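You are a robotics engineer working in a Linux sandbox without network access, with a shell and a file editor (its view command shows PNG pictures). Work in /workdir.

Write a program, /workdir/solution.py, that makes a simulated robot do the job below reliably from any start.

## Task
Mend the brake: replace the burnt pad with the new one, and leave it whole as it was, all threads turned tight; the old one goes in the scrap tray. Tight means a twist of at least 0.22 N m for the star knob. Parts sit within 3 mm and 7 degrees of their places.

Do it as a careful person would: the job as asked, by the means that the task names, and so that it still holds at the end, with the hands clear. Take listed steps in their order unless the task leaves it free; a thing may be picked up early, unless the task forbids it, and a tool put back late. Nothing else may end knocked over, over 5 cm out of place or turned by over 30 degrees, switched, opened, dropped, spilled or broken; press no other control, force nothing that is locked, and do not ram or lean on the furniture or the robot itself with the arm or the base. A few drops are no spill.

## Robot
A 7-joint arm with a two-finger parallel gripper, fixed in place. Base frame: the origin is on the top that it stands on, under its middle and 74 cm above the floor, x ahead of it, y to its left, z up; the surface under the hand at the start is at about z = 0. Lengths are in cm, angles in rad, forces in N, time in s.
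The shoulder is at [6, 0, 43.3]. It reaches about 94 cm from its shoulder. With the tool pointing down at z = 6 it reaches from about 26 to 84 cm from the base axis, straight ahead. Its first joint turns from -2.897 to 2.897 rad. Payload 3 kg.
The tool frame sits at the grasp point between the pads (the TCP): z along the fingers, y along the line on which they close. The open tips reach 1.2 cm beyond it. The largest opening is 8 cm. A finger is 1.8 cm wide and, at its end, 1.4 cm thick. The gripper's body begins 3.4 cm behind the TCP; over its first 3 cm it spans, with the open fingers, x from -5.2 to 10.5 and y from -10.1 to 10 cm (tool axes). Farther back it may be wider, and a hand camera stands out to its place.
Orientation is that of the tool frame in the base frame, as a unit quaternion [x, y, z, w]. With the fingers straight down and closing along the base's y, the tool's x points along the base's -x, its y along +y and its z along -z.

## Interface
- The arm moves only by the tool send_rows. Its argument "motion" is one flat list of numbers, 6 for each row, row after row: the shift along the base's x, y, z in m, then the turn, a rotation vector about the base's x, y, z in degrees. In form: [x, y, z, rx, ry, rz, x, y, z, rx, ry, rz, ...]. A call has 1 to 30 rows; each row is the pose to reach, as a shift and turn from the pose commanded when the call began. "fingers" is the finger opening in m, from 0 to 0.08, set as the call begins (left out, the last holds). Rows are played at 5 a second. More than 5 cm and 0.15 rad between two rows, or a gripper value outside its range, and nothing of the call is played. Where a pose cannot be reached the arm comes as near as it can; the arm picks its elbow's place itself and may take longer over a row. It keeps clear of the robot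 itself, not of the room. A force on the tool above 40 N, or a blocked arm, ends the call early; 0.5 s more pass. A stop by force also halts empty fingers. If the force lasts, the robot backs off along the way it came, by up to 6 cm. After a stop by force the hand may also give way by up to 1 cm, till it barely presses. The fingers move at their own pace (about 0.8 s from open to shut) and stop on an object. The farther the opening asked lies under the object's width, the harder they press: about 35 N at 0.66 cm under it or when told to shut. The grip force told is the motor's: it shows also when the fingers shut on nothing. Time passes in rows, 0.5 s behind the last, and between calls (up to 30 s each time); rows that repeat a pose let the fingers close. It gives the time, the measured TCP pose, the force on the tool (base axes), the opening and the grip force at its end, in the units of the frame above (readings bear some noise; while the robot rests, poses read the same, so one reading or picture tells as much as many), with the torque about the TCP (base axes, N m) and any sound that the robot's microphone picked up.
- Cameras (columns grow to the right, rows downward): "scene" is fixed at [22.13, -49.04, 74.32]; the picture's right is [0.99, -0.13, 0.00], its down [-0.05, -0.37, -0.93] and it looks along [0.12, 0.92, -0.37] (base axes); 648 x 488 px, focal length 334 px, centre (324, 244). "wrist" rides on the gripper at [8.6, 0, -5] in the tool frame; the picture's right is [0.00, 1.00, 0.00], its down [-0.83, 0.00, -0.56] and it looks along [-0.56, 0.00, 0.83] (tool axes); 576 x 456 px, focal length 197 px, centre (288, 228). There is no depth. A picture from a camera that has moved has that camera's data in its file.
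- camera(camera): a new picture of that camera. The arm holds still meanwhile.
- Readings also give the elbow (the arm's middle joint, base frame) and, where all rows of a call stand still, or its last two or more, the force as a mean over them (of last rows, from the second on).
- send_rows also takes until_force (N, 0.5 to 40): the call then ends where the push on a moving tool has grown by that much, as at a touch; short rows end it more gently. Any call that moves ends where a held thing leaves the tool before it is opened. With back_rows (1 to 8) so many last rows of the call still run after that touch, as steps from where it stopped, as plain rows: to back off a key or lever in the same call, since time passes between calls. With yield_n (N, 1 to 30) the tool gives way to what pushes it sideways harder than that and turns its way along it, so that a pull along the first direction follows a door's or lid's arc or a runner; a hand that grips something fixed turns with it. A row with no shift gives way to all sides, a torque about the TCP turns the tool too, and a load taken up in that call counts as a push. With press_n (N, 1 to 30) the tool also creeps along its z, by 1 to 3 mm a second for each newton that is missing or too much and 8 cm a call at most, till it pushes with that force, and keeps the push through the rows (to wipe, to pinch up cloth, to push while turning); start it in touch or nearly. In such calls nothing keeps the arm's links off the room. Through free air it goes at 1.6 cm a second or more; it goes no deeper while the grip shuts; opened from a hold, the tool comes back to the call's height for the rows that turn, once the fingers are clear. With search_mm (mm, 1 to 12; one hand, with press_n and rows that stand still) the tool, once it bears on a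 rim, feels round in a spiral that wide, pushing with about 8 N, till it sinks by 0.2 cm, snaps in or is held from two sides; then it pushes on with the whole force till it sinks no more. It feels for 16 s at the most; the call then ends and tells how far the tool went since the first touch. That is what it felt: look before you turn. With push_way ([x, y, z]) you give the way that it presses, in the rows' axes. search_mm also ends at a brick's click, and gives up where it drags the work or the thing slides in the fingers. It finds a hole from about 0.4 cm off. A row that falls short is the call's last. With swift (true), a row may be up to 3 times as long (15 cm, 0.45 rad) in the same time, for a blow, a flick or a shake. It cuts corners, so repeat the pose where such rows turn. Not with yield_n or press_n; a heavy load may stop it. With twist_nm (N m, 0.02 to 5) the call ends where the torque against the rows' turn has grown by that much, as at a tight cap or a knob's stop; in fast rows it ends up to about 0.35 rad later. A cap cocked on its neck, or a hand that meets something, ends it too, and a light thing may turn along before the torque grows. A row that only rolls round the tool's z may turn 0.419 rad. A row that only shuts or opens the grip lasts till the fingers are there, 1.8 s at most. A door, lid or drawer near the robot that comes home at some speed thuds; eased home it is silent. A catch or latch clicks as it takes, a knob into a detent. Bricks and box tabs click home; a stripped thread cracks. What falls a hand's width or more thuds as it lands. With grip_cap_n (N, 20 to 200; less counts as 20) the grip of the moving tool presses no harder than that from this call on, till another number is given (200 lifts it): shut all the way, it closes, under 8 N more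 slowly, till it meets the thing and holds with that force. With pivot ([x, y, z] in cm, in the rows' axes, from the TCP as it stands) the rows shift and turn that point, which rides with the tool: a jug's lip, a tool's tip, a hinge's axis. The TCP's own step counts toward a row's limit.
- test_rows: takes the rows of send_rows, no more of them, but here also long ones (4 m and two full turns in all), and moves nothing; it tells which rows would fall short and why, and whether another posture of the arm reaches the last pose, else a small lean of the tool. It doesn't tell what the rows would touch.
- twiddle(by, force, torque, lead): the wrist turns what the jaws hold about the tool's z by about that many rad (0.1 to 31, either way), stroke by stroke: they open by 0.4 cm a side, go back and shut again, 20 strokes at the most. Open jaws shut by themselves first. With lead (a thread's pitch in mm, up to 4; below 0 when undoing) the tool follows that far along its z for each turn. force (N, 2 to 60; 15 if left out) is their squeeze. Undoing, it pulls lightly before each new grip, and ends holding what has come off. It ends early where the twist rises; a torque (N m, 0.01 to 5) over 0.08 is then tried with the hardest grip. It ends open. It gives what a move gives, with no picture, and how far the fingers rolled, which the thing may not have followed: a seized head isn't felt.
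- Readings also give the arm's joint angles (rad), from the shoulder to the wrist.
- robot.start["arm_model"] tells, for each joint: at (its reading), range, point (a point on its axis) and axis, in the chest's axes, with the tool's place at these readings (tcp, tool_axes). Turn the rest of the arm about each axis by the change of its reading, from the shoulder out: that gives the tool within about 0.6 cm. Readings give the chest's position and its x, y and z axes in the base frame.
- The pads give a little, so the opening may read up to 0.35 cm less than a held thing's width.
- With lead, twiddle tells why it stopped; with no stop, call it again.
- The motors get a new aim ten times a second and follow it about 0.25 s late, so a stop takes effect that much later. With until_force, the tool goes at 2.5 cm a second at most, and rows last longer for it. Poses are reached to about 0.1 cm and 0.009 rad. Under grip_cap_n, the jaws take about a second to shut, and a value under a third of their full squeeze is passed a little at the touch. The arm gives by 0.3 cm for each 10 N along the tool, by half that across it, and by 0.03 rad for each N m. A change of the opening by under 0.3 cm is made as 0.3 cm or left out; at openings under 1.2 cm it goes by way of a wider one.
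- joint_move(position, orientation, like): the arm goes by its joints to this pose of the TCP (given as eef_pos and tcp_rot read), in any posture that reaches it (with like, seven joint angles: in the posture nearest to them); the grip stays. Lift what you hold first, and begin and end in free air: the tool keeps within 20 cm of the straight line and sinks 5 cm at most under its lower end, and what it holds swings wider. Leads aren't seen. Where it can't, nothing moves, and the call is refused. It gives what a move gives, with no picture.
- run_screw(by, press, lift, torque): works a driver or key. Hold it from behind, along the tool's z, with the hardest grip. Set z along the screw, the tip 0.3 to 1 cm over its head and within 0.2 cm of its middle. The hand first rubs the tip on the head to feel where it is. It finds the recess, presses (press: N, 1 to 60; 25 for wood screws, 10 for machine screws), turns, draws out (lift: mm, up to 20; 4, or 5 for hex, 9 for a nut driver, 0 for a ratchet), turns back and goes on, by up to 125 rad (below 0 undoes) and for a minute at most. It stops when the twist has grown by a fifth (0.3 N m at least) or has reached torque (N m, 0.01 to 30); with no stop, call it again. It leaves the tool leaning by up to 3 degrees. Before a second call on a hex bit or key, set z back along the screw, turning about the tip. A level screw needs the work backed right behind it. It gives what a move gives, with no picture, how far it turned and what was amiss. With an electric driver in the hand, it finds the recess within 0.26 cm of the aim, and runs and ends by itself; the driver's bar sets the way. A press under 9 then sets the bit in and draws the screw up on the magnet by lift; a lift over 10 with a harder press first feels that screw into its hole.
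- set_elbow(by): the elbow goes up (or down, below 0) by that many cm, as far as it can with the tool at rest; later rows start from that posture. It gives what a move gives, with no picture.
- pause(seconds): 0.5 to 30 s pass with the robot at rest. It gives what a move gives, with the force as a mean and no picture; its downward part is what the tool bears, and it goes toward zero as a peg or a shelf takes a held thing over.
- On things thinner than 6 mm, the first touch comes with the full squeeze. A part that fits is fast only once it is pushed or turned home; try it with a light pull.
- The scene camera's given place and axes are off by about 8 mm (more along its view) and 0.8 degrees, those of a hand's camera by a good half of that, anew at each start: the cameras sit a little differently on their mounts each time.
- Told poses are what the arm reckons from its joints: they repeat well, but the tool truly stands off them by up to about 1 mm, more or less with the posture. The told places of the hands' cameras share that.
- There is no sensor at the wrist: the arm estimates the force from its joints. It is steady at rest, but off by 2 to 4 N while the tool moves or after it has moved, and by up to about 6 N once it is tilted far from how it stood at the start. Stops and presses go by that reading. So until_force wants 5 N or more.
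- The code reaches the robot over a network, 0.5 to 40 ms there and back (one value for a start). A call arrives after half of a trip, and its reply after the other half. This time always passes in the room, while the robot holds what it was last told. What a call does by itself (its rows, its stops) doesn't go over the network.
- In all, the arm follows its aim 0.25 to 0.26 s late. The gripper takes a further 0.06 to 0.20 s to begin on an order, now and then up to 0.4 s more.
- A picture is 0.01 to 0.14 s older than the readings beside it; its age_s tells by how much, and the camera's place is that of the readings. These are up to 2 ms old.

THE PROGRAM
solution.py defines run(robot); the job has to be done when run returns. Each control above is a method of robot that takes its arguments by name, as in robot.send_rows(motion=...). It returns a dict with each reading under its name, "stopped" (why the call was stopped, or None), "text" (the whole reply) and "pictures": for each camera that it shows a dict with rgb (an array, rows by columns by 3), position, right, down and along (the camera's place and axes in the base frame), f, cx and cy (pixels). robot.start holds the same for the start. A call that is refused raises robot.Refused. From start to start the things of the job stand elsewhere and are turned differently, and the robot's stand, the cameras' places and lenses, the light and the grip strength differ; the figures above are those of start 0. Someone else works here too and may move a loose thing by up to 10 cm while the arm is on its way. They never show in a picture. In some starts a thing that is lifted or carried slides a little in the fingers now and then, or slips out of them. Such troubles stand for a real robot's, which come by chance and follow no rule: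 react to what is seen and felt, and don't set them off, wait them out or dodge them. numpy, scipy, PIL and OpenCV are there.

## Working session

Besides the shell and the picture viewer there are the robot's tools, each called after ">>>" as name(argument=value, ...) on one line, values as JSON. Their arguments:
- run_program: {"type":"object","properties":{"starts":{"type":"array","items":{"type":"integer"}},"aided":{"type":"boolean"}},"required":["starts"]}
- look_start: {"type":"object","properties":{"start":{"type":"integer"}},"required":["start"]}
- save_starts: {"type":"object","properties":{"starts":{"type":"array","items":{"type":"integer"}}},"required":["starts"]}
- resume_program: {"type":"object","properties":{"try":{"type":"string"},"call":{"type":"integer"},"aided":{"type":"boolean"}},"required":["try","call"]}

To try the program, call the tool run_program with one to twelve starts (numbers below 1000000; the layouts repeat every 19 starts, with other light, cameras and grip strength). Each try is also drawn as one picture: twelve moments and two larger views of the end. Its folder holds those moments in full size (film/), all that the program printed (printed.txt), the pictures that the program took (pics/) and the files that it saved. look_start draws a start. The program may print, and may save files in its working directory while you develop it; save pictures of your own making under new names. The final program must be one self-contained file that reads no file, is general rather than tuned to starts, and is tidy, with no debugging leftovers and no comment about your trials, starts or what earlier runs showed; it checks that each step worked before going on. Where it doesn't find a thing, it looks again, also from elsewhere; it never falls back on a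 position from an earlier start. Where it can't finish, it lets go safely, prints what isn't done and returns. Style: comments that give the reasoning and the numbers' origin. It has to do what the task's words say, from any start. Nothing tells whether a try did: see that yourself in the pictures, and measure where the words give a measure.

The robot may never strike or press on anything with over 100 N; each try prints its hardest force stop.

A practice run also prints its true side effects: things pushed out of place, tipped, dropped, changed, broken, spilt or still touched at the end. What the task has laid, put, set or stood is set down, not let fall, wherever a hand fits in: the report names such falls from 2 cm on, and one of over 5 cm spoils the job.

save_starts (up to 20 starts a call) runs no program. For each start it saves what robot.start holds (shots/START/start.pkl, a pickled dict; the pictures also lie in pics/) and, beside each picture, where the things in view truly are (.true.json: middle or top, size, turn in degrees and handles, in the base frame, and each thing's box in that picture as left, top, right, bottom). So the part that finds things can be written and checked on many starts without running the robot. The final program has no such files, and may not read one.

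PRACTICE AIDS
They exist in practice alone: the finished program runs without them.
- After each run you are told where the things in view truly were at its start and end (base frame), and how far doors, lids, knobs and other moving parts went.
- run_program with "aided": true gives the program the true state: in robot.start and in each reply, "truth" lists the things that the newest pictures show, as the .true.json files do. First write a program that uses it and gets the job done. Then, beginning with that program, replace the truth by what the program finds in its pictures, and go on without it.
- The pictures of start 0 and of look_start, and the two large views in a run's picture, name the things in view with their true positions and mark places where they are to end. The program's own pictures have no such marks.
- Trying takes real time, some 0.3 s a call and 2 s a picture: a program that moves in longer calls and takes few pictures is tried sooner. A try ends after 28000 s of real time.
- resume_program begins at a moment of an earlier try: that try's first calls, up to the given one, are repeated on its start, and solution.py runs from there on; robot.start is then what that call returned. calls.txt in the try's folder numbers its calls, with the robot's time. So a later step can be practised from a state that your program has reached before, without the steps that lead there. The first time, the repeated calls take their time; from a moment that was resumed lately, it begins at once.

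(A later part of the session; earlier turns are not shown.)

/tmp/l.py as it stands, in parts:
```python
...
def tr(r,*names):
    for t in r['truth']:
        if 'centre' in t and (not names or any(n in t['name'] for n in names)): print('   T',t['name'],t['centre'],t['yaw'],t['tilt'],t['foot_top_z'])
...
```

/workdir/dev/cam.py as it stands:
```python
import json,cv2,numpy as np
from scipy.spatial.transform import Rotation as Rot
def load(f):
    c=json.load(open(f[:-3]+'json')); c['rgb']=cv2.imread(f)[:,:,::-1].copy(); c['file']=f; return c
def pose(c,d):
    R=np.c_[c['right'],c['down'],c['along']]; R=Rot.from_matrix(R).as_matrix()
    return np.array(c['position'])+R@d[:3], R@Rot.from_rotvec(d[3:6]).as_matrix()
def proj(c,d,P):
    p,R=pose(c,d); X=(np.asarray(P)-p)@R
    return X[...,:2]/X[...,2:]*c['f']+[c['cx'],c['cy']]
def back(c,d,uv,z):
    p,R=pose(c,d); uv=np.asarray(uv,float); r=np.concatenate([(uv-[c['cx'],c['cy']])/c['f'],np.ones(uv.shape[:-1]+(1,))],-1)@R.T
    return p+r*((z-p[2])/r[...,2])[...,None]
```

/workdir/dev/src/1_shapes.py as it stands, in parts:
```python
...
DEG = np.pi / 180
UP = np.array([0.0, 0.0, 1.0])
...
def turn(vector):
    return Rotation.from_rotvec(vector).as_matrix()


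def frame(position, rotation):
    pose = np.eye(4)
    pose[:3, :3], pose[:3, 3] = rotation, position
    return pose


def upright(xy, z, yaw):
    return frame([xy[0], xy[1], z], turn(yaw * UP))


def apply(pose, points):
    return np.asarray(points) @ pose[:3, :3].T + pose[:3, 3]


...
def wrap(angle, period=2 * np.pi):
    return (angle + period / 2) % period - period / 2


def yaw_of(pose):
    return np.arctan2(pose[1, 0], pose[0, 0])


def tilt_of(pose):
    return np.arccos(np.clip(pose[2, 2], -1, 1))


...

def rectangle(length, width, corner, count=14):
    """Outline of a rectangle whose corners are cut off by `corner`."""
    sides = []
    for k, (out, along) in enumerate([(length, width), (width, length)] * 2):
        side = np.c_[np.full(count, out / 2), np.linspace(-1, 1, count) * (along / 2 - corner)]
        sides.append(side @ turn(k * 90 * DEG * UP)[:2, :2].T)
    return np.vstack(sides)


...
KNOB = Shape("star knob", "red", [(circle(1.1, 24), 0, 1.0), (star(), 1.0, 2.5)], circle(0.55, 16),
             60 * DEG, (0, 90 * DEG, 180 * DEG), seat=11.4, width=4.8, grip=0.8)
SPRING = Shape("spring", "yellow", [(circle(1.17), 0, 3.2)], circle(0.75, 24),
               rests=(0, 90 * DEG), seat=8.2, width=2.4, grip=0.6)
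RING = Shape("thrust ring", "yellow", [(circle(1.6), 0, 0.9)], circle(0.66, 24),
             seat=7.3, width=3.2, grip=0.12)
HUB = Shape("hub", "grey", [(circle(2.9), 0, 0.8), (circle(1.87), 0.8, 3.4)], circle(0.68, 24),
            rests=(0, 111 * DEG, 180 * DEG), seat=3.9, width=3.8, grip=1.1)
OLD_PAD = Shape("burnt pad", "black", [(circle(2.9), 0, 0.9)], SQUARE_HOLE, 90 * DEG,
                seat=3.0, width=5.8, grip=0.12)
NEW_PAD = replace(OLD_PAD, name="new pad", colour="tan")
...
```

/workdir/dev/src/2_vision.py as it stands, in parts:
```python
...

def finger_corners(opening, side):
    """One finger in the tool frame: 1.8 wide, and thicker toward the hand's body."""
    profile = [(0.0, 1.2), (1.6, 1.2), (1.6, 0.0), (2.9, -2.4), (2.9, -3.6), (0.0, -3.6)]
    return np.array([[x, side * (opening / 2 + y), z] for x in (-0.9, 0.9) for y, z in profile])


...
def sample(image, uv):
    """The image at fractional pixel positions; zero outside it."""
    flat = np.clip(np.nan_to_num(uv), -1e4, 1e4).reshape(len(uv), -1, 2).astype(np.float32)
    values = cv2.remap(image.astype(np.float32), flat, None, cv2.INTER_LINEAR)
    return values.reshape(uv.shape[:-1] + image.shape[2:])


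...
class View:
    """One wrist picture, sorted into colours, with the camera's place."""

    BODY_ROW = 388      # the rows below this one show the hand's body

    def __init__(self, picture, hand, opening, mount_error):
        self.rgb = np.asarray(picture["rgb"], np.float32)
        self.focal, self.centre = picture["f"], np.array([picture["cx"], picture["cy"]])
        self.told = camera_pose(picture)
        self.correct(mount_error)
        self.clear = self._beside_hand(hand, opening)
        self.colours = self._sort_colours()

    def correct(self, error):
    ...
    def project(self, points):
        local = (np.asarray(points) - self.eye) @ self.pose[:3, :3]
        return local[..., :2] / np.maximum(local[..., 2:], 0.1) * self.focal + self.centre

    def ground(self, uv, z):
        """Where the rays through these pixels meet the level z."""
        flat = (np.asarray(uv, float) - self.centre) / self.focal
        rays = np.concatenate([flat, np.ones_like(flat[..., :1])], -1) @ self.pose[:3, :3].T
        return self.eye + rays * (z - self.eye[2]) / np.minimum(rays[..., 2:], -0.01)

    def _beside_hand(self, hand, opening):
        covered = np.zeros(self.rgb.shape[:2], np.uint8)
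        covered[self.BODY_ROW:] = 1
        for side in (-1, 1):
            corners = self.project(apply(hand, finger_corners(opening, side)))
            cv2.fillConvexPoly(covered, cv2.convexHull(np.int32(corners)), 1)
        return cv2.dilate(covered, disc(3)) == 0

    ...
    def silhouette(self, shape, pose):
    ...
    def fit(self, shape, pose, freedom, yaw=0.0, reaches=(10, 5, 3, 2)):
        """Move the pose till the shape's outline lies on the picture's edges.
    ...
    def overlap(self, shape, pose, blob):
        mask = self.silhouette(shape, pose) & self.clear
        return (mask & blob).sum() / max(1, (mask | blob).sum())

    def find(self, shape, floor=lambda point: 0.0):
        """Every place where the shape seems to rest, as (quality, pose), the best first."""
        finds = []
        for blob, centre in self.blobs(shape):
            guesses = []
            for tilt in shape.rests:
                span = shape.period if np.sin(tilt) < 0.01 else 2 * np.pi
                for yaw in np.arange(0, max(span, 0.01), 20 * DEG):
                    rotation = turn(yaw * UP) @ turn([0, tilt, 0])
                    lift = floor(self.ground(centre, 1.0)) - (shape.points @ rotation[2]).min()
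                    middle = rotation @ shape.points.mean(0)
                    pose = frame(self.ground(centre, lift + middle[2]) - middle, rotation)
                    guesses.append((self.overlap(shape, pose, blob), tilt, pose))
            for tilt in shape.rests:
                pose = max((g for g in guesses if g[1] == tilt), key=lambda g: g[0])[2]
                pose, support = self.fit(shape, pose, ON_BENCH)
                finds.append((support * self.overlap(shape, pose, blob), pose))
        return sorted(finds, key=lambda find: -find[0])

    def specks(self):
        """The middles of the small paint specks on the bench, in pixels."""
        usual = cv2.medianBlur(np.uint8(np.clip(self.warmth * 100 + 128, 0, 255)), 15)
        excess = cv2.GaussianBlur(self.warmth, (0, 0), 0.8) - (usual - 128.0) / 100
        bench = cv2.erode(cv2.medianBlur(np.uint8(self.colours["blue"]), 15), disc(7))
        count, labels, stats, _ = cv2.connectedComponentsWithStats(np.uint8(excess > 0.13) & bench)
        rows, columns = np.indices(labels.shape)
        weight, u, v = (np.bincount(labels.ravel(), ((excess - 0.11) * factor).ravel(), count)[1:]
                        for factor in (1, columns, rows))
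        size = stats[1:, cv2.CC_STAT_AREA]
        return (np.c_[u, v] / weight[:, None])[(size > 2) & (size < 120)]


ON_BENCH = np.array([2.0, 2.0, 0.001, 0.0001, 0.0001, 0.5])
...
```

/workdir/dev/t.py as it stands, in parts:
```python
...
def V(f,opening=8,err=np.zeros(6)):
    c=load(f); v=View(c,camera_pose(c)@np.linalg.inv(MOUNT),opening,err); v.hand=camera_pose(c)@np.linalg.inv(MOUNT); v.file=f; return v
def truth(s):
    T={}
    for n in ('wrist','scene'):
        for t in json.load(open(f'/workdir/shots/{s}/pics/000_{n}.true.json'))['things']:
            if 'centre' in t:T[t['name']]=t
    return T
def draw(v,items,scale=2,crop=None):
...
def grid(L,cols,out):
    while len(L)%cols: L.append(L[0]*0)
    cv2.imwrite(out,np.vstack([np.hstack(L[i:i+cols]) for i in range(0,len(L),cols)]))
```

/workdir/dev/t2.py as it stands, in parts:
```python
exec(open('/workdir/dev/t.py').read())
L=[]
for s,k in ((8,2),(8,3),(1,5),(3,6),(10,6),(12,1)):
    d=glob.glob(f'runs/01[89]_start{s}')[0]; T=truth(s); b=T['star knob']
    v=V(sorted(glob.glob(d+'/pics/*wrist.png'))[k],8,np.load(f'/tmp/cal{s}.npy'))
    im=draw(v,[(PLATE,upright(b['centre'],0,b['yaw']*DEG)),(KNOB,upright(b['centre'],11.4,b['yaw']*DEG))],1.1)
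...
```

View /tmp/m.png

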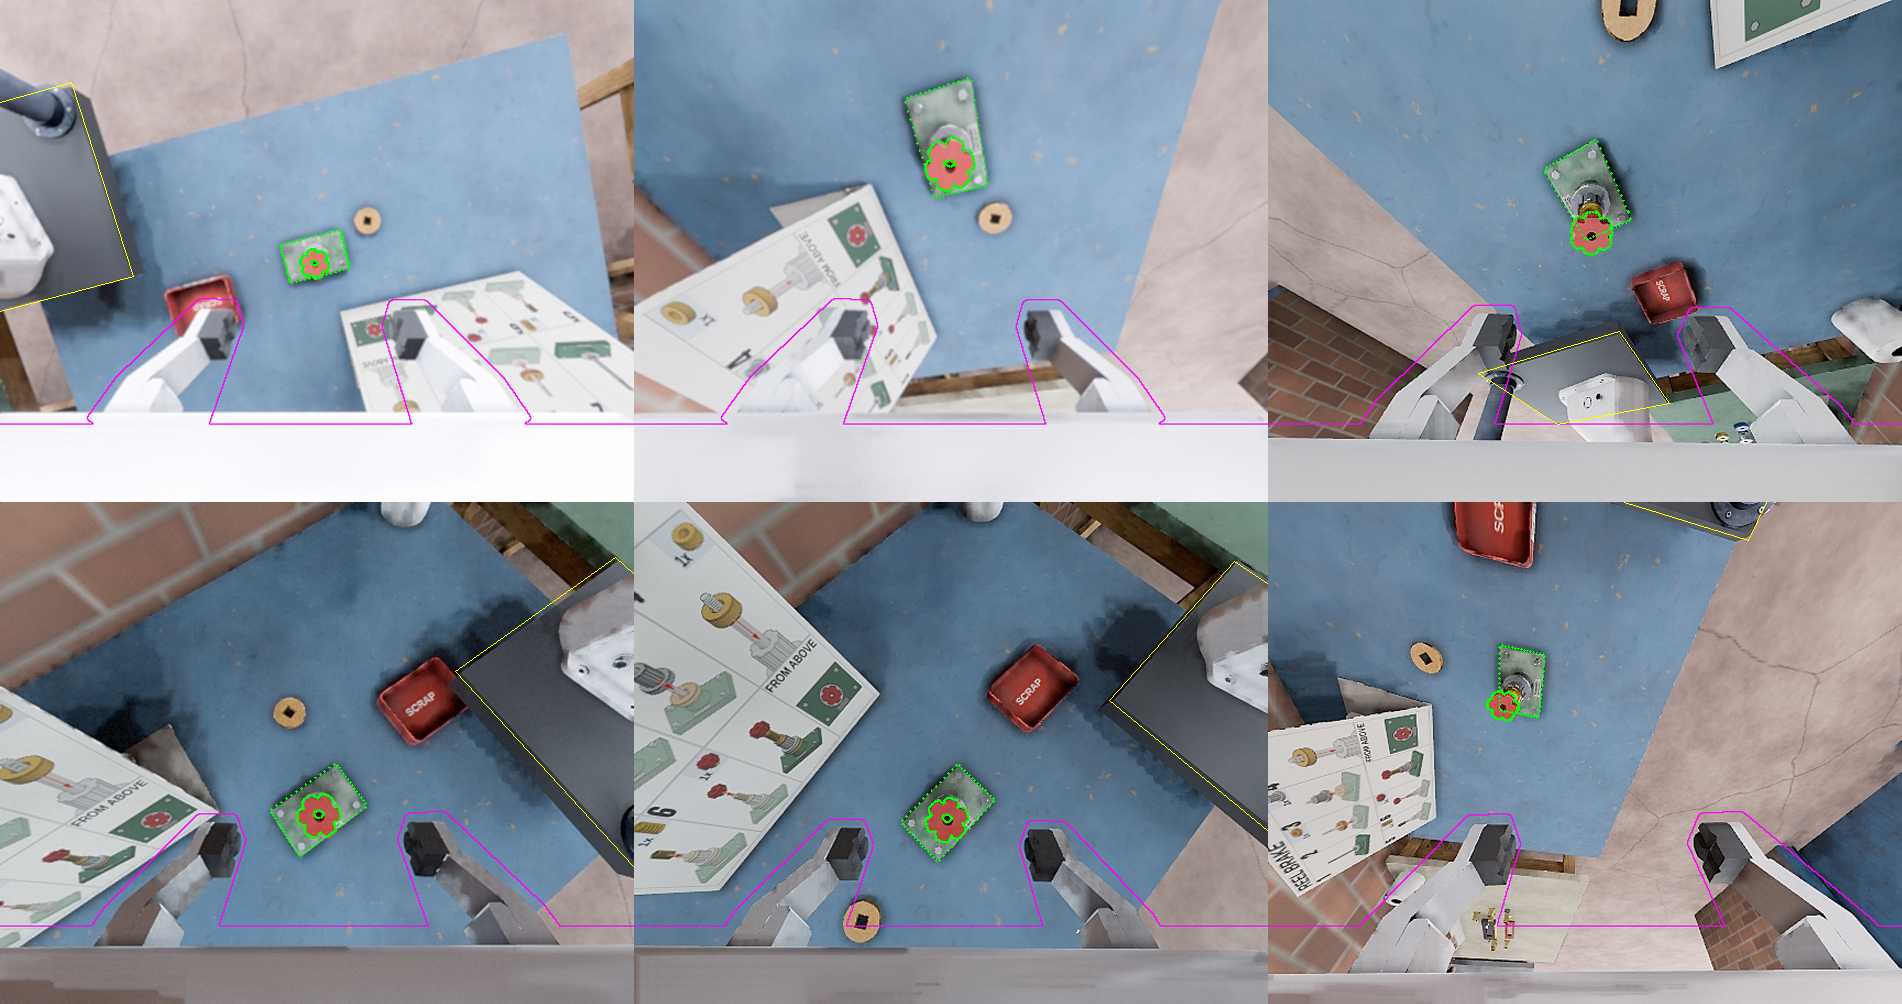

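```bash
cd /workdir; python3 - <<'E'
p='dev/src/2_vision.py'; s=open(p).read()
s=s.replace('''def finger_corners(opening, side):
    """One finger in the tool frame: 1.8 wide, and thicker toward the hand's body."""
    profile = [(0.0, 1.2), (1.6, 1.2), (1.6, 0.0), (2.9, -2.4), (2.9, -3.6), (0.0, -3.6)]
    return np.array([[x, side * (opening / 2 + y), z] for x in (-0.9, 0.9) for y, z in profile])
''','''def finger_blocks(opening):
    """The corners, in the tool frame, of each finger's tip and of its shank, which slants outward."""
    tip = [(0.0, 1.2), (1.5, 1.2), (1.6, -0.9), (0.0, -0.9)]
    shank = [(0.3, -0.8), (1.6, -0.2), (2.9, -2.4), (2.9, -3.6), (0.9, -3.6)]
    return [np.array([[x, side * (opening / 2 + y), z] for x in (-0.9, 0.9) for y, z in profile])
            for side in (-1, 1) for profile in (tip, shank)]
''')
s=s.replace('''    BODY_ROW = 388      # the rows below this one show the hand's body

''','')
s=s.replace('''        covered[self.BODY_ROW:] = 1
        for side in (-1, 1):
            corners = self.project(apply(hand, finger_corners(opening, side)))
            cv2.fillConvexPoly(covered, cv2.convexHull(np.int32(corners)), 1)
''','''        covered[int(self.project(apply(hand, [2.1, 0, -3.4]))[1]) - 4:] = 1     # the hand's body
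        for block in finger_blocks(opening):
            cv2.fillConvexPoly(covered, cv2.convexHull(np.int32(self.project(apply(hand, block)))), 1)
''')
s=s.replace('''    def specks(self):''','''    def scan(self, shape):
        """The best place for the plate or the tray, as (quality, pose).

        These are often partly hidden, and the leaflet shows drawings of the brake. So the test is
        a template: the thing's colour inside its outline, and bare bench all round it.
        """
        x, y = np.meshgrid(*[np.arange(-70, 70, 0.5) + self.eye[k] for k in (0, 1)])
        uv = self.project(np.dstack([x, y, np.full_like(x, shape.height)]))
        own, bench = sample(self.colours[shape.colour], uv), sample(self.colours["blue"], uv)
        near = np.dstack(np.meshgrid(*[np.arange(-12, 12.1, 0.5)] * 2))
        best = (0.0, np.eye(4))
        for yaw in np.arange(0, np.pi, 10 * DEG):
            out = (abs(near @ turn(yaw * UP)[:2, :2]) - shape.points[:, :2].max(0)).max(2)
            inside, around = np.float32(out < 0), np.float32((out > 0.7) & (out < 2.5))
            match = cv2.filter2D(own, -1, inside / inside.sum()) * cv2.filter2D(bench, -1, around / around.sum())
            k = np.unravel_index(match.argmax(), match.shape)
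            if match[k] > best[0]:
                best = (match[k], upright((x[k], y[k]), 0, yaw))
        pose, support = self.fit(shape, best[1], ON_BENCH)
        return best[0] * support, pose

    def specks(self):''')
open(p,'w').write(s)
E
cat > dev/t1.py <<'E'
exec(open('/workdir/dev/t.py').read())
for s in range(19):
    d=glob.glob(f'runs/01[89]_start{s}')[0]; T=truth(s); b=T['star knob']
    fs=sorted(glob.glob(d+'/pics/*wrist.png'))
    t0=time.time()
    first=[]
    for f in fs[:2]:
        q,p=V(f).scan(PLATE); first.append('%.2f %4.1f'%(q,gap(p[:3,3],b['centre'])))
    vs=[V(f,8,np.load(f'/tmp/cal{s}.npy')) for f in fs[2:]]
    out=[];tr=[];pd=[]
    y=b['yaw']*DEG; tc=apply(upright(b['centre'],0,y),[27,4.5,0])
    for v in vs:
        q,p=v.scan(PLATE)
        out.append('%.2f:%5.2f %5.2f %4.1f'%(q,*(p[:2,3]-b['centre'][:2]),wrap(yaw_of(p)-y,np.pi)/DEG))
        q,p=v.scan(TRAY); tr.append('%.2f:%4.1f %3.0f'%(q,gap(p[:3,3],tc),wrap(yaw_of(p)-y,np.pi)/DEG))
        f=v.find(NEW_PAD); t=T.get('new pad',{'centre':[0,0],'yaw':0})
        pd.append('/'.join('%.2f:%4.1f %3.0f'%(q,gap(p[:3,3],t['centre']),wrap(yaw_of(p)-t['yaw']*DEG,np.pi/2)/DEG) for q,p in f[:2]) or '-')
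    print(s,first,' | '.join(out),'%.1fs'%(time.time()-t0)); print('     tray',' | '.join(tr),'  pad',' | '.join(pd))
E
python3 dev/t1.py
```

```text
0 ['0.00 26.9', '0.24  0.4'] 0.46: 0.04 -0.07  0.2 | 0.40: 0.00 -0.02 -0.1 | 0.52: 0.01 -0.03  0.2 | 0.29:-0.05 -0.11 -0.4 | 0.47:-0.02 -0.03  0.4 3.7s
     tray 0.50: 0.5  -2 | 0.03:25.6  21 | 0.88: 0.2   0 | 0.65: 0.4   2 | 0.88: 0.1   1   pad 0.59: 0.2 -38/0.10:62.1  27 | 0.68: 0.1  28/0.13:57.5   6 | 0.60:61.1  35/0.55: 0.1  29 | 0.79: 0.2   4/0.15:78.2 -36 | 0.71: 0.1  -2/0.11:48.8   6
1 ['0.37  1.2', '0.32  1.1'] 0.46:-0.03  0.15  0.2 | 0.36: 0.00  0.15 -0.4 | 0.50:-0.05  0.17 -0.2 | 0.30:-0.11  0.06 -0.5 | 0.47:-0.04  0.09  0.2 3.8s
     tray 0.31: 0.3  -0 | 0.03:25.5  19 | 0.89: 0.1  -1 | 0.69: 0.2   0 | 0.86: 0.1  -1   pad 0.61: 0.2   3/0.38:51.1 -21 | 0.57: 0.1 -32 | 0.70: 0.2  -6/0.52:52.1 -20 | 0.69: 0.2 -25/0.04:140.1 -43 | 0.79: 0.1  11
2 ['0.45  0.5', '0.30  0.5'] 0.45:-0.04  0.07  0.5 | 0.39:-0.03  0.10 -0.0 | 0.49:-0.06  0.12 -0.2 | 0.29:-0.03  0.11 -0.4 | 0.49:-0.06  0.12 -0.1 3.7s
     tray 0.44: 0.5  -3 | 0.03:25.4 -10 | 0.86: 0.2  -0 | 0.73: 0.3   1 | 0.81: 0.1  -0   pad 0.69:56.2 -28/0.47: 0.2  12 | 0.64: 0.2  19/0.25:60.1  -0 | 0.54:59.9  20/0.53:59.0  22 | 0.73: 0.1   0/0.31:144.6   2 | 0.64: 0.2 -21
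3 ['0.01  8.0', '0.24  0.3'] 0.45:-0.19  0.07 -0.7 | 0.34:-0.14  0.07  0.1 | 0.42:-0.21  0.11 -0.3 | 0.27:-0.21 -0.10 -0.8 | 0.46:-0.19  0.09 -0.2 3.8s
     tray 0.26: 0.1  -2 | 0.03:26.0  24 | 0.54: 0.2  -2 | 0.63: 0.2  -1 | 0.58: 0.1  -1   pad 0.66: 0.1 -43 | 0.89: 0.1   0 | 0.64: 0.1  22/0.09:39.9  -0 | 0.72: 0.1  29/0.19:64.1  40 | 0.71: 0.1  18/0.04:34.5   1
4 ['0.51  0.5', '0.44  0.2'] 0.50: 0.05 -0.06  1.0 | 0.43: 0.04  0.04 -0.1 | 0.51:-0.02  0.02  0.1 | 0.30:-0.10 -0.12 -0.3 | 0.52:-0.05 -0.02  0.2 3.9s
     tray 0.36: 0.4  -2 | 0.03:25.5  23 | 0.90: 0.1   0 | 0.61: 0.3   1 | 0.78: 0.2   0   pad 0.67: 0.1  -7/0.10:53.6  12 | 0.69: 0.2   3/0.23:55.5 -35 | 0.63: 0.1 -27/0.40:55.6  32 | 0.82: 0.1   1/0.13:86.7 -38 | 0.88: 0.2  10/0.04:71.7  30
5 ['0.08  3.8', '0.32  0.2'] 0.38: 0.08  0.03  0.0 | 0.33: 0.02  0.09 -0.0 | 0.45: 0.07  0.04 -0.4 | 0.28:-0.03  0.00  0.1 | 0.39:-0.01  0.04 -0.1 3.8s
     tray 0.30: 0.4  -3 | 0.02:26.1  -2 | 0.88: 0.1   0 | 0.73: 0.3   0 | 0.85: 0.2   0   pad 0.67: 0.1 -30/0.48:55.7   3 | 0.78: 0.2  34/0.50:64.8  22 | 0.65: 0.1 -35/0.32:57.6 -35 | 0.81: 0.0   1/0.53:89.7 -19 | 0.77: 0.2  24/0.44:57.2 -41
6 ['0.38  0.7', '0.31  0.7'] 0.44: 0.05  0.16  0.3 | 0.37: 0.01  0.12  0.1 | 0.48: 0.01  0.13 -0.6 | 0.26:-0.02  0.27 -0.6 | 0.47: 0.03  0.13  0.3 3.9s
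     tray 0.41: 0.4  -2 | 0.02:26.8 -35 | 0.86: 0.2   2 | 0.66: 0.4   1 | 0.86: 0.2  -0   pad 0.56: 0.2 -12/0.07:65.0  -7 | 0.73: 0.1  10 | 0.58: 0.3  -8/0.44:68.1  -6 | 0.74: 0.2 -11 | 0.63: 0.2  20/0.20:71.1   1
7 ['0.27  0.5', '0.30  0.5'] 0.46:-0.10 -0.09  0.1 | 0.40:-0.07 -0.08 -0.0 | 0.50:-0.12 -0.03  0.2 | 0.10: 2.39 -1.17 31.7 | 0.45:-0.10 -0.06 -0.2 3.8s
     tray 0.35: 0.5  -4 | 0.03:25.3  -6 | 0.84: 0.2   1 | 0.58: 0.4  -1 | 0.82: 0.2  -1   pad 0.59: 0.2  29/0.07:64.8  13 | 0.67: 0.1 -33/0.24:70.1  19 | 0.56: 0.2 -40/0.02:67.0  -7 | 0.70: 0.2  40 | 0.20:102.0 -32/0.08:57.5 -23
8 ['0.32  1.4', '0.36  0.4'] 0.44:-0.07  0.07 -0.3 | 0.37:-0.03  0.04  0.1 | 0.50:-0.08  0.07 -0.0 | 0.29:-0.05  0.04 -0.5 | 0.45:-0.05  0.04 -0.2 3.3s
     tray 0.24: 0.6   0 | 0.03:25.6  24 | 0.80: 0.3   0 | 0.53: 0.5   1 | 0.77: 0.3  -0   pad 0.38: 0.1  24/0.34:66.8  17 | 0.53: 0.2 -26 | 0.47:62.4  43/0.37: 0.0 -10 | 0.62: 0.0  25/0.20:82.5  43 | 0.82: 0.3  14
9 ['0.56  0.6', '0.57  0.7'] 0.47:-0.05 -0.07 -0.3 | 0.37:-0.13 -0.10 -0.1 | 0.51:-0.22 -0.14 -0.5 | 0.31:-0.14 -0.16 -0.5 | 0.45:-0.16 -0.14 -0.2 2.8s
     tray 0.38: 0.5  -5 | 0.03:26.1  -4 | 0.86: 0.2   2 | 0.64: 0.5   1 | 0.82: 0.2  -0   pad 0.50: 0.1   1/0.08:66.1 -11 | 0.58: 0.1  -8 | 0.42: 0.1 -35 | 0.64: 0.3  -1/0.29:84.3 -12 | -
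10 ['0.36  0.8', '0.31  0.8'] 0.43:-0.00 -0.05 -0.7 | 0.35:-0.07  0.02  0.2 | 0.51:-0.09 -0.03  0.4 | 0.30:-0.22 -0.15  0.3 | 0.45:-0.12 -0.04  0.7 3.6s
     tray 0.43: 0.4  -2 | 0.02:26.4  -9 | 0.89: 0.1   1 | 0.70: 0.4   0 | 0.86: 0.1   0   pad 0.73: 0.1   1/0.13:53.1 -30 | 0.72: 0.2 -27/0.59:64.1  -9 | 0.74: 0.2  -7/0.51:53.3 -13 | 0.80: 0.2   1/0.28:89.9  28 | 0.72: 0.3 -27/0.16:54.3 -39
11 ['0.42  0.4', '0.45  0.5'] 0.46: 0.03  0.11  0.3 | 0.40: 0.01  0.08 -0.1 | 0.52: 0.10  0.20 -0.2 | 0.30:-0.14  0.18 -0.2 | 0.47: 0.02  0.15  0.3 3.5s
     tray 0.25: 0.2  -1 | 0.03:25.5  23 | 0.57: 0.2  -0 | 0.62: 0.2   0 | 0.71: 0.1  -1   pad 0.60: 0.1  41/0.23:54.3  36 | 0.68: 0.2  38/0.28:65.8  19 | 0.83: 0.4 -34/0.41:55.6  15 | 0.75: 0.1   0/0.28:99.6 -36 | 0.09:43.3 -15/0.03:80.9 -10
12 ['0.53  0.9', '0.37  0.7'] 0.44:-0.11 -0.06  0.4 | 0.40:-0.16 -0.03  0.1 | 0.52:-0.16 -0.01 -0.7 | 0.30:-0.20 -0.18 -0.5 | 0.52:-0.17 -0.02 -0.2 3.5s
     tray 0.26: 0.3  -2 | 0.03:25.8  20 | 0.57: 0.3  -0 | 0.74: 0.2   0 | 0.55: 0.2  -0   pad 0.67: 0.1 -23/0.28:78.9 -40 | 0.77: 0.1   9/0.06:34.2  30 | 0.73: 0.1 -16/0.10:67.5   7 | 0.79: 0.2   3/0.41:128.5 -29 | 0.75: 0.0  41/0.05:36.5 -14
13 ['0.40  0.6', '0.35  0.8'] 0.45: 0.22  0.03 -0.5 | 0.41: 0.22 -0.05 -0.0 | 0.52: 0.27  0.01 -0.3 | 0.31: 0.19  0.01 -0.4 | 0.49: 0.18  0.04  0.1 3.3s
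     tray 0.05: 2.7 -61 | 0.03:26.0   3 | 0.86: 0.5   1 | 0.66: 0.2   1 | 0.85: 0.3   0   pad 0.50: 0.2 -40 | 0.73: 0.3  29/0.08:65.1  -1 | 0.53: 0.3  -3/0.32:78.4 -38 | 0.68: 0.1  36/0.00:134.3 -39 | 0.73: 0.2  13
14 ['0.34  0.2', '0.31  0.2'] 0.48: 0.10 -0.17 -0.1 | 0.39: 0.12 -0.13 -0.3 | 0.47: 0.12 -0.06  0.9 | 0.31: 0.04 -0.18 -0.1 | 0.44: 0.06 -0.11 -0.4 3.3s
     tray 0.79: 0.2   0 | 0.68: 0.2  -0 | 0.76: 0.1   0 | 0.02:29.0  37 | 0.02:28.0 -26   pad 0.69: 0.1  31 | 0.28:155.3 -39 | 0.65: 0.1 -36/0.19:93.8  37 | 0.55: 0.1  -3/0.00:61.0 -22 | 0.72: 0.1 -28
15 ['0.43  0.6', '0.33  0.4'] 0.50: 0.01  0.04 -0.0 | 0.43:-0.00  0.01 -0.2 | 0.53:-0.00  0.09  0.3 | 0.30: 0.03  0.01  0.2 | 0.51:-0.04  0.01  0.1 3.5s
     tray 0.50: 0.4  -2 | 0.03:25.3  -5 | 0.84: 0.2  -0 | 0.57: 0.3  -1 | 0.87: 0.1   1   pad 0.60: 0.1  19 | 0.70: 0.2  28/0.23:64.1  -8 | 0.58: 0.1  37/0.47:71.2  43 | 0.73: 0.1 -14/0.00:42.8  23 | 0.64: 0.1  33/0.05:49.6  41
16 ['0.32  0.2', '0.35  0.2'] 0.45: 0.09 -0.07  0.5 | 0.36: 0.01 -0.01 -0.2 | 0.49:-0.06  0.00 -0.1 | 0.29:-0.04 -0.15 -0.0 | 0.47:-0.05 -0.06 -0.2 3.7s
     tray 0.57: 0.5  -1 | 0.03:25.1 -16 | 0.89: 0.2   0 | 0.75: 0.3   1 | 0.87: 0.3  -1   pad 0.50: 0.1  -2/0.36:85.4  -3 | 0.63: 0.1 -21 | 0.51: 0.1  45 | 0.82: 0.1  -3/0.17:90.3  26 | 0.62: 0.1 -38/0.48:86.2 -22
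17 ['0.55  0.3', '0.45  0.3'] 0.43: 0.05  0.07  0.6 | 0.41: 0.04  0.10 -0.1 | 0.51: 0.05  0.12 -0.6 | 0.28:-0.04  0.07 -0.1 | 0.50: 0.03  0.12  0.3 3.7s
     tray 0.42: 0.2   0 | 0.03:25.6 -29 | 0.81: 0.1  -0 | 0.67: 0.1  -1 | 0.80: 0.0   1   pad 0.56: 0.2  38/0.10:42.8  25 | 0.48: 0.4  41/0.22:57.8   6 | 0.56: 0.1 -15/0.03:38.3  42 | 0.42:98.4   4/0.27:99.2 -16 | 0.64: 0.1  13
18 ['0.45  0.1', '0.38  0.6'] 0.46:-0.10  0.08  0.4 | 0.34:-0.06  0.10  0.2 | 0.51:-0.13  0.10 -0.9 | 0.30:-0.17  0.00 -0.1 | 0.47:-0.13  0.05 -0.0 3.5s
     tray 0.57: 0.3  -1 | 0.03:25.8 -24 | 0.87: 0.1   1 | 0.65: 0.2   1 | 0.83: 0.1  -0   pad 0.69: 0.2  10/0.13:51.6  19 | 0.67: 0.3 -12 | 0.71: 0.2  24/0.28:51.2  42 | 0.87: 0.2  -7/0.18:87.4  -9 | 0.78: 0.1   8
```

```bash
cd /workdir; python3 - <<'E'
p='dev/src/2_vision.py'; s=open(p).read()
old=s[s.index('            guesses = []'):s.index('        return sorted(finds')]
new='''            for tilt in shape.rests:
                guesses = []
                for yaw in np.arange(0, 2 * np.pi if np.sin(tilt) > 0.01 else 0.1, 20 * DEG):
                    rotation = turn(yaw * UP) @ turn([0, tilt, 0])
                    lift = floor(self.ground(centre, 1.0)) - (shape.points @ rotation[2]).min()
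                    middle = rotation @ shape.points.mean(0)
                    guesses.append(frame(self.ground(centre, lift + middle[2]) - middle, rotation))
                pose = max(guesses, key=lambda guess: self.overlap(shape, guess, blob))
                pose, support = self.fit(shape, pose, ON_BENCH)
                if shape.period:
                    pose, support = self.fit(shape, self.spin(shape, pose), ON_BENCH, reaches=(4, 3, 2))
                finds.append((support * self.overlap(shape, pose, blob), pose))
'''
s=s.replace(old,new)
s=s.replace('''    def find(self, shape''','''    def spin(self, shape, pose):
        """The pose turned about its own axis so that the square hole or the lobes match best."""
        vote = np.where(self.colours[shape.colour], 1, -1) * self.clear
        turned = [pose @ upright((0, 0), 0, yaw)
                  for yaw in np.linspace(-shape.period / 2, shape.period / 2, 12, endpoint=False)]
        return max(turned, key=lambda trial: (self.silhouette(shape, trial) * vote).sum())

    def find(self, shape''')
open(p,'w').write(s)
p='dev/src/1_shapes.py'; s=open(p).read()
s=s.replace("count=14):","count=30):")
open(p,'w').write(s)
E
cat > dev/t3.py <<'E'
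exec(open('/workdir/dev/t.py').read())
e=np.load('dev/d7.npy'); L=[]
def show(tag,v,sh,po,q):
    print(tag,sh.name,'q %.2f'%q,apply(po,sh.middle),'yaw %.1f tilt %.1f'%(yaw_of(po)/DEG,tilt_of(po)/DEG))
    u=v.project(apply(po,sh.middle)); x,y=np.clip(u,80,[496,376]).astype(int)
    L.append(draw(v,[(sh,po)],2.25,(x-80,y-80,x+80,y+80))[:360,:360])
for r,i,op,sh in ((10,152,8,NEW_PAD),(10,154,8,NEW_PAD),(10,177,7,HUB),(10,175,7,HUB),(10,199,6,RING),(10,197,6,RING),(10,224,0,SPRING),(10,224,0,KNOB),(9,129,8,OLD_PAD),(9,127,8,OLD_PAD),(9,129,8,SPRING),(9,123,5.7,SPRING),(10,234,7,KNOB),(10,219,5,SPRING)):
    v=V(f'runs/{r:03d}_start7/pics/{i}_wrist.png',op,e); t0=time.time(); f=v.find(sh)
    print('   ',[(round(float(q),2),round(tilt_of(p)/DEG)) for q,p in f],'%.2fs'%(time.time()-t0))
    if f: show(i,v,sh,f[0][1],f[0][0])
INH=np.array([0.4,0.1,0.3,0.005,0.08,0.1])
for r,i,op,sh,z,y in ((10,160,5.7,NEW_PAD,14,91),(10,182,3.76,HUB,14,91),(10,184,3.76,HUB,11,91),(10,204,3.12,RING,14,91),(10,206,3.12,RING,11,91),(10,241,4.7,KNOB,14.5,70)):
    v=V(f'runs/{r:03d}_start7/pics/{i}_wrist.png',op,e); po=upright((46.3+.2*np.cos(y*DEG),24.4+.2*np.sin(y*DEG)),z,135*DEG)
    if sh is KNOB: po=upright(v.hand[:2,3],v.hand[2,3]-2,y*DEG)
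    po,q=v.fit(sh,po,INH,y*DEG); show(i,v,sh,po,q); print('      hand',v.hand[:3,3])
grid(L,5,'/tmp/m.png')
E
python3 dev/t3.py; grep "   T" runs/010_start7/printed.txt | sed -n '2p;8,9p;14,15p;$p'
```

```text
    [(0.86, 0), (0.02, 0), (0.0, 0)] 0.09s
152 new pad q 0.86 [49.54 45.3   0.45] yaw -17.3 tilt 0.0
    [(0.76, 0), (0.01, 0)] 0.06s
154 new pad q 0.76 [49.55 45.24  0.45] yaw -14.0 tilt 0.0
    [(0.49, 0), (0.19, 180), (0.12, 0), (0.07, 111), (0.02, 180), (0.01, 0), (0.01, 111), (0.0, 111), (0.0, 180)] 0.19s
177 hub q 0.49 [39.79 51.7   1.7 ] yaw -24.5 tilt 0.0
    [(0.81, 0), (0.35, 0), (0.31, 180), (0.24, 111), (0.15, 111), (0.01, 0), (0.01, 111), (0.0, 180), (0.0, 180)] 0.19s
175 hub q 0.81 [39.77 51.71  1.7 ] yaw -40.4 tilt 0.0
    [(0.17, 0), (0.06, 0)] 0.03s
199 thrust ring q 0.17 [57.95 38.06  0.45] yaw -36.2 tilt 0.0
    [(0.89, 0), (0.07, 0), (0.04, 0)] 0.05s
197 thrust ring q 0.89 [57.97 38.02  0.45] yaw -10.8 tilt 0.0
    [(0.53, 90), (0.25, 0), (0.04, 90), (0.02, 0)] 0.09s
224 spring q 0.53 [35.27 30.03  1.17] yaw -29.7 tilt 90.0
    [(0.81, 180), (0.75, 0), (0.39, 90), (0.16, 90), (0.08, 180), (0.06, 0)] 0.25s
224 star knob q 0.81 [39.76 41.15  1.25] yaw -169.6 tilt 180.0
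    [(0.81, 0), (0.1, 0), (0.03, 0), (0.03, 0), (0.01, 0)] 0.13s
129 burnt pad q 0.81 [26.02 41.92  0.45] yaw 43.3 tilt 0.0
    [(0.55, 0), (0.02, 0), (0.0, 0)] 0.07s
127 burnt pad q 0.55 [26.04 41.96  0.45] yaw 43.1 tilt 0.0
    [(0.91, 0), (0.41, 90), (0.3, 90), (0.2, 0)] 0.07s
129 spring q 0.91 [33.03 32.99  1.6 ] yaw -7.0 tilt 0.0
    [(0.68, 90), (0.66, 0)] 0.04s
123 spring q 0.68 [33.5  32.58  1.17] yaw 136.3 tilt 90.0
    [(0.66, 0), (0.31, 180), (0.14, 90)] 0.12s
234 star knob q 0.66 [40.01 39.96  1.25] yaw 8.7 tilt 0.0
    [(0.53, 0), (0.38, 90), (0.0, 90), (0.0, 0)] 0.08s
219 spring q 0.53 [33.01 32.95  1.6 ] yaw -4.6 tilt 0.0
160 new pad q 0.95 [46.26 24.36 14.28] yaw 133.4 tilt 0.0
      hand [46.27 24.69 15.59]
182 hub q 0.86 [46.3  24.35 15.56] yaw 134.8 tilt 1.4
      hand [46.3  24.69 16.56]
184 hub q 0.77 [46.31 24.35 12.6 ] yaw 134.8 tilt 1.5
      hand [46.3  24.71 13.54]
204 thrust ring q 0.92 [46.24 24.37 14.3 ] yaw 134.9 tilt 0.7
      hand [46.25 24.67 15.55]
206 thrust ring q 0.75 [46.26 24.35 11.22] yaw 134.9 tilt 0.8
      hand [46.25 24.63 12.55]
241 star knob q 0.95 [46.28 24.37 13.5 ] yaw 70.1 tilt 1.7
      hand [46.27 24.33 14.38]
   T new pad [46.3, 24.4, 14.4] 135.0 0 [13.9, 14.9]
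   T brake hub [46.3, 24.4, 15.6] -176.0 0 [13.9, 17.3]
   T brake hub [46.3, 24.4, 12.6] -176.0 0 [10.9, 14.3]
   T brass thrust ring [46.3, 24.4, 14.4] -153.0 0 [14.0, 14.9]
   T brass thrust ring [46.3, 24.4, 11.4] -153.0 0 [11.0, 11.9]
   T star knob [46.3, 24.4, 13.5] 130.0 0 [12.3, 14.8]
```

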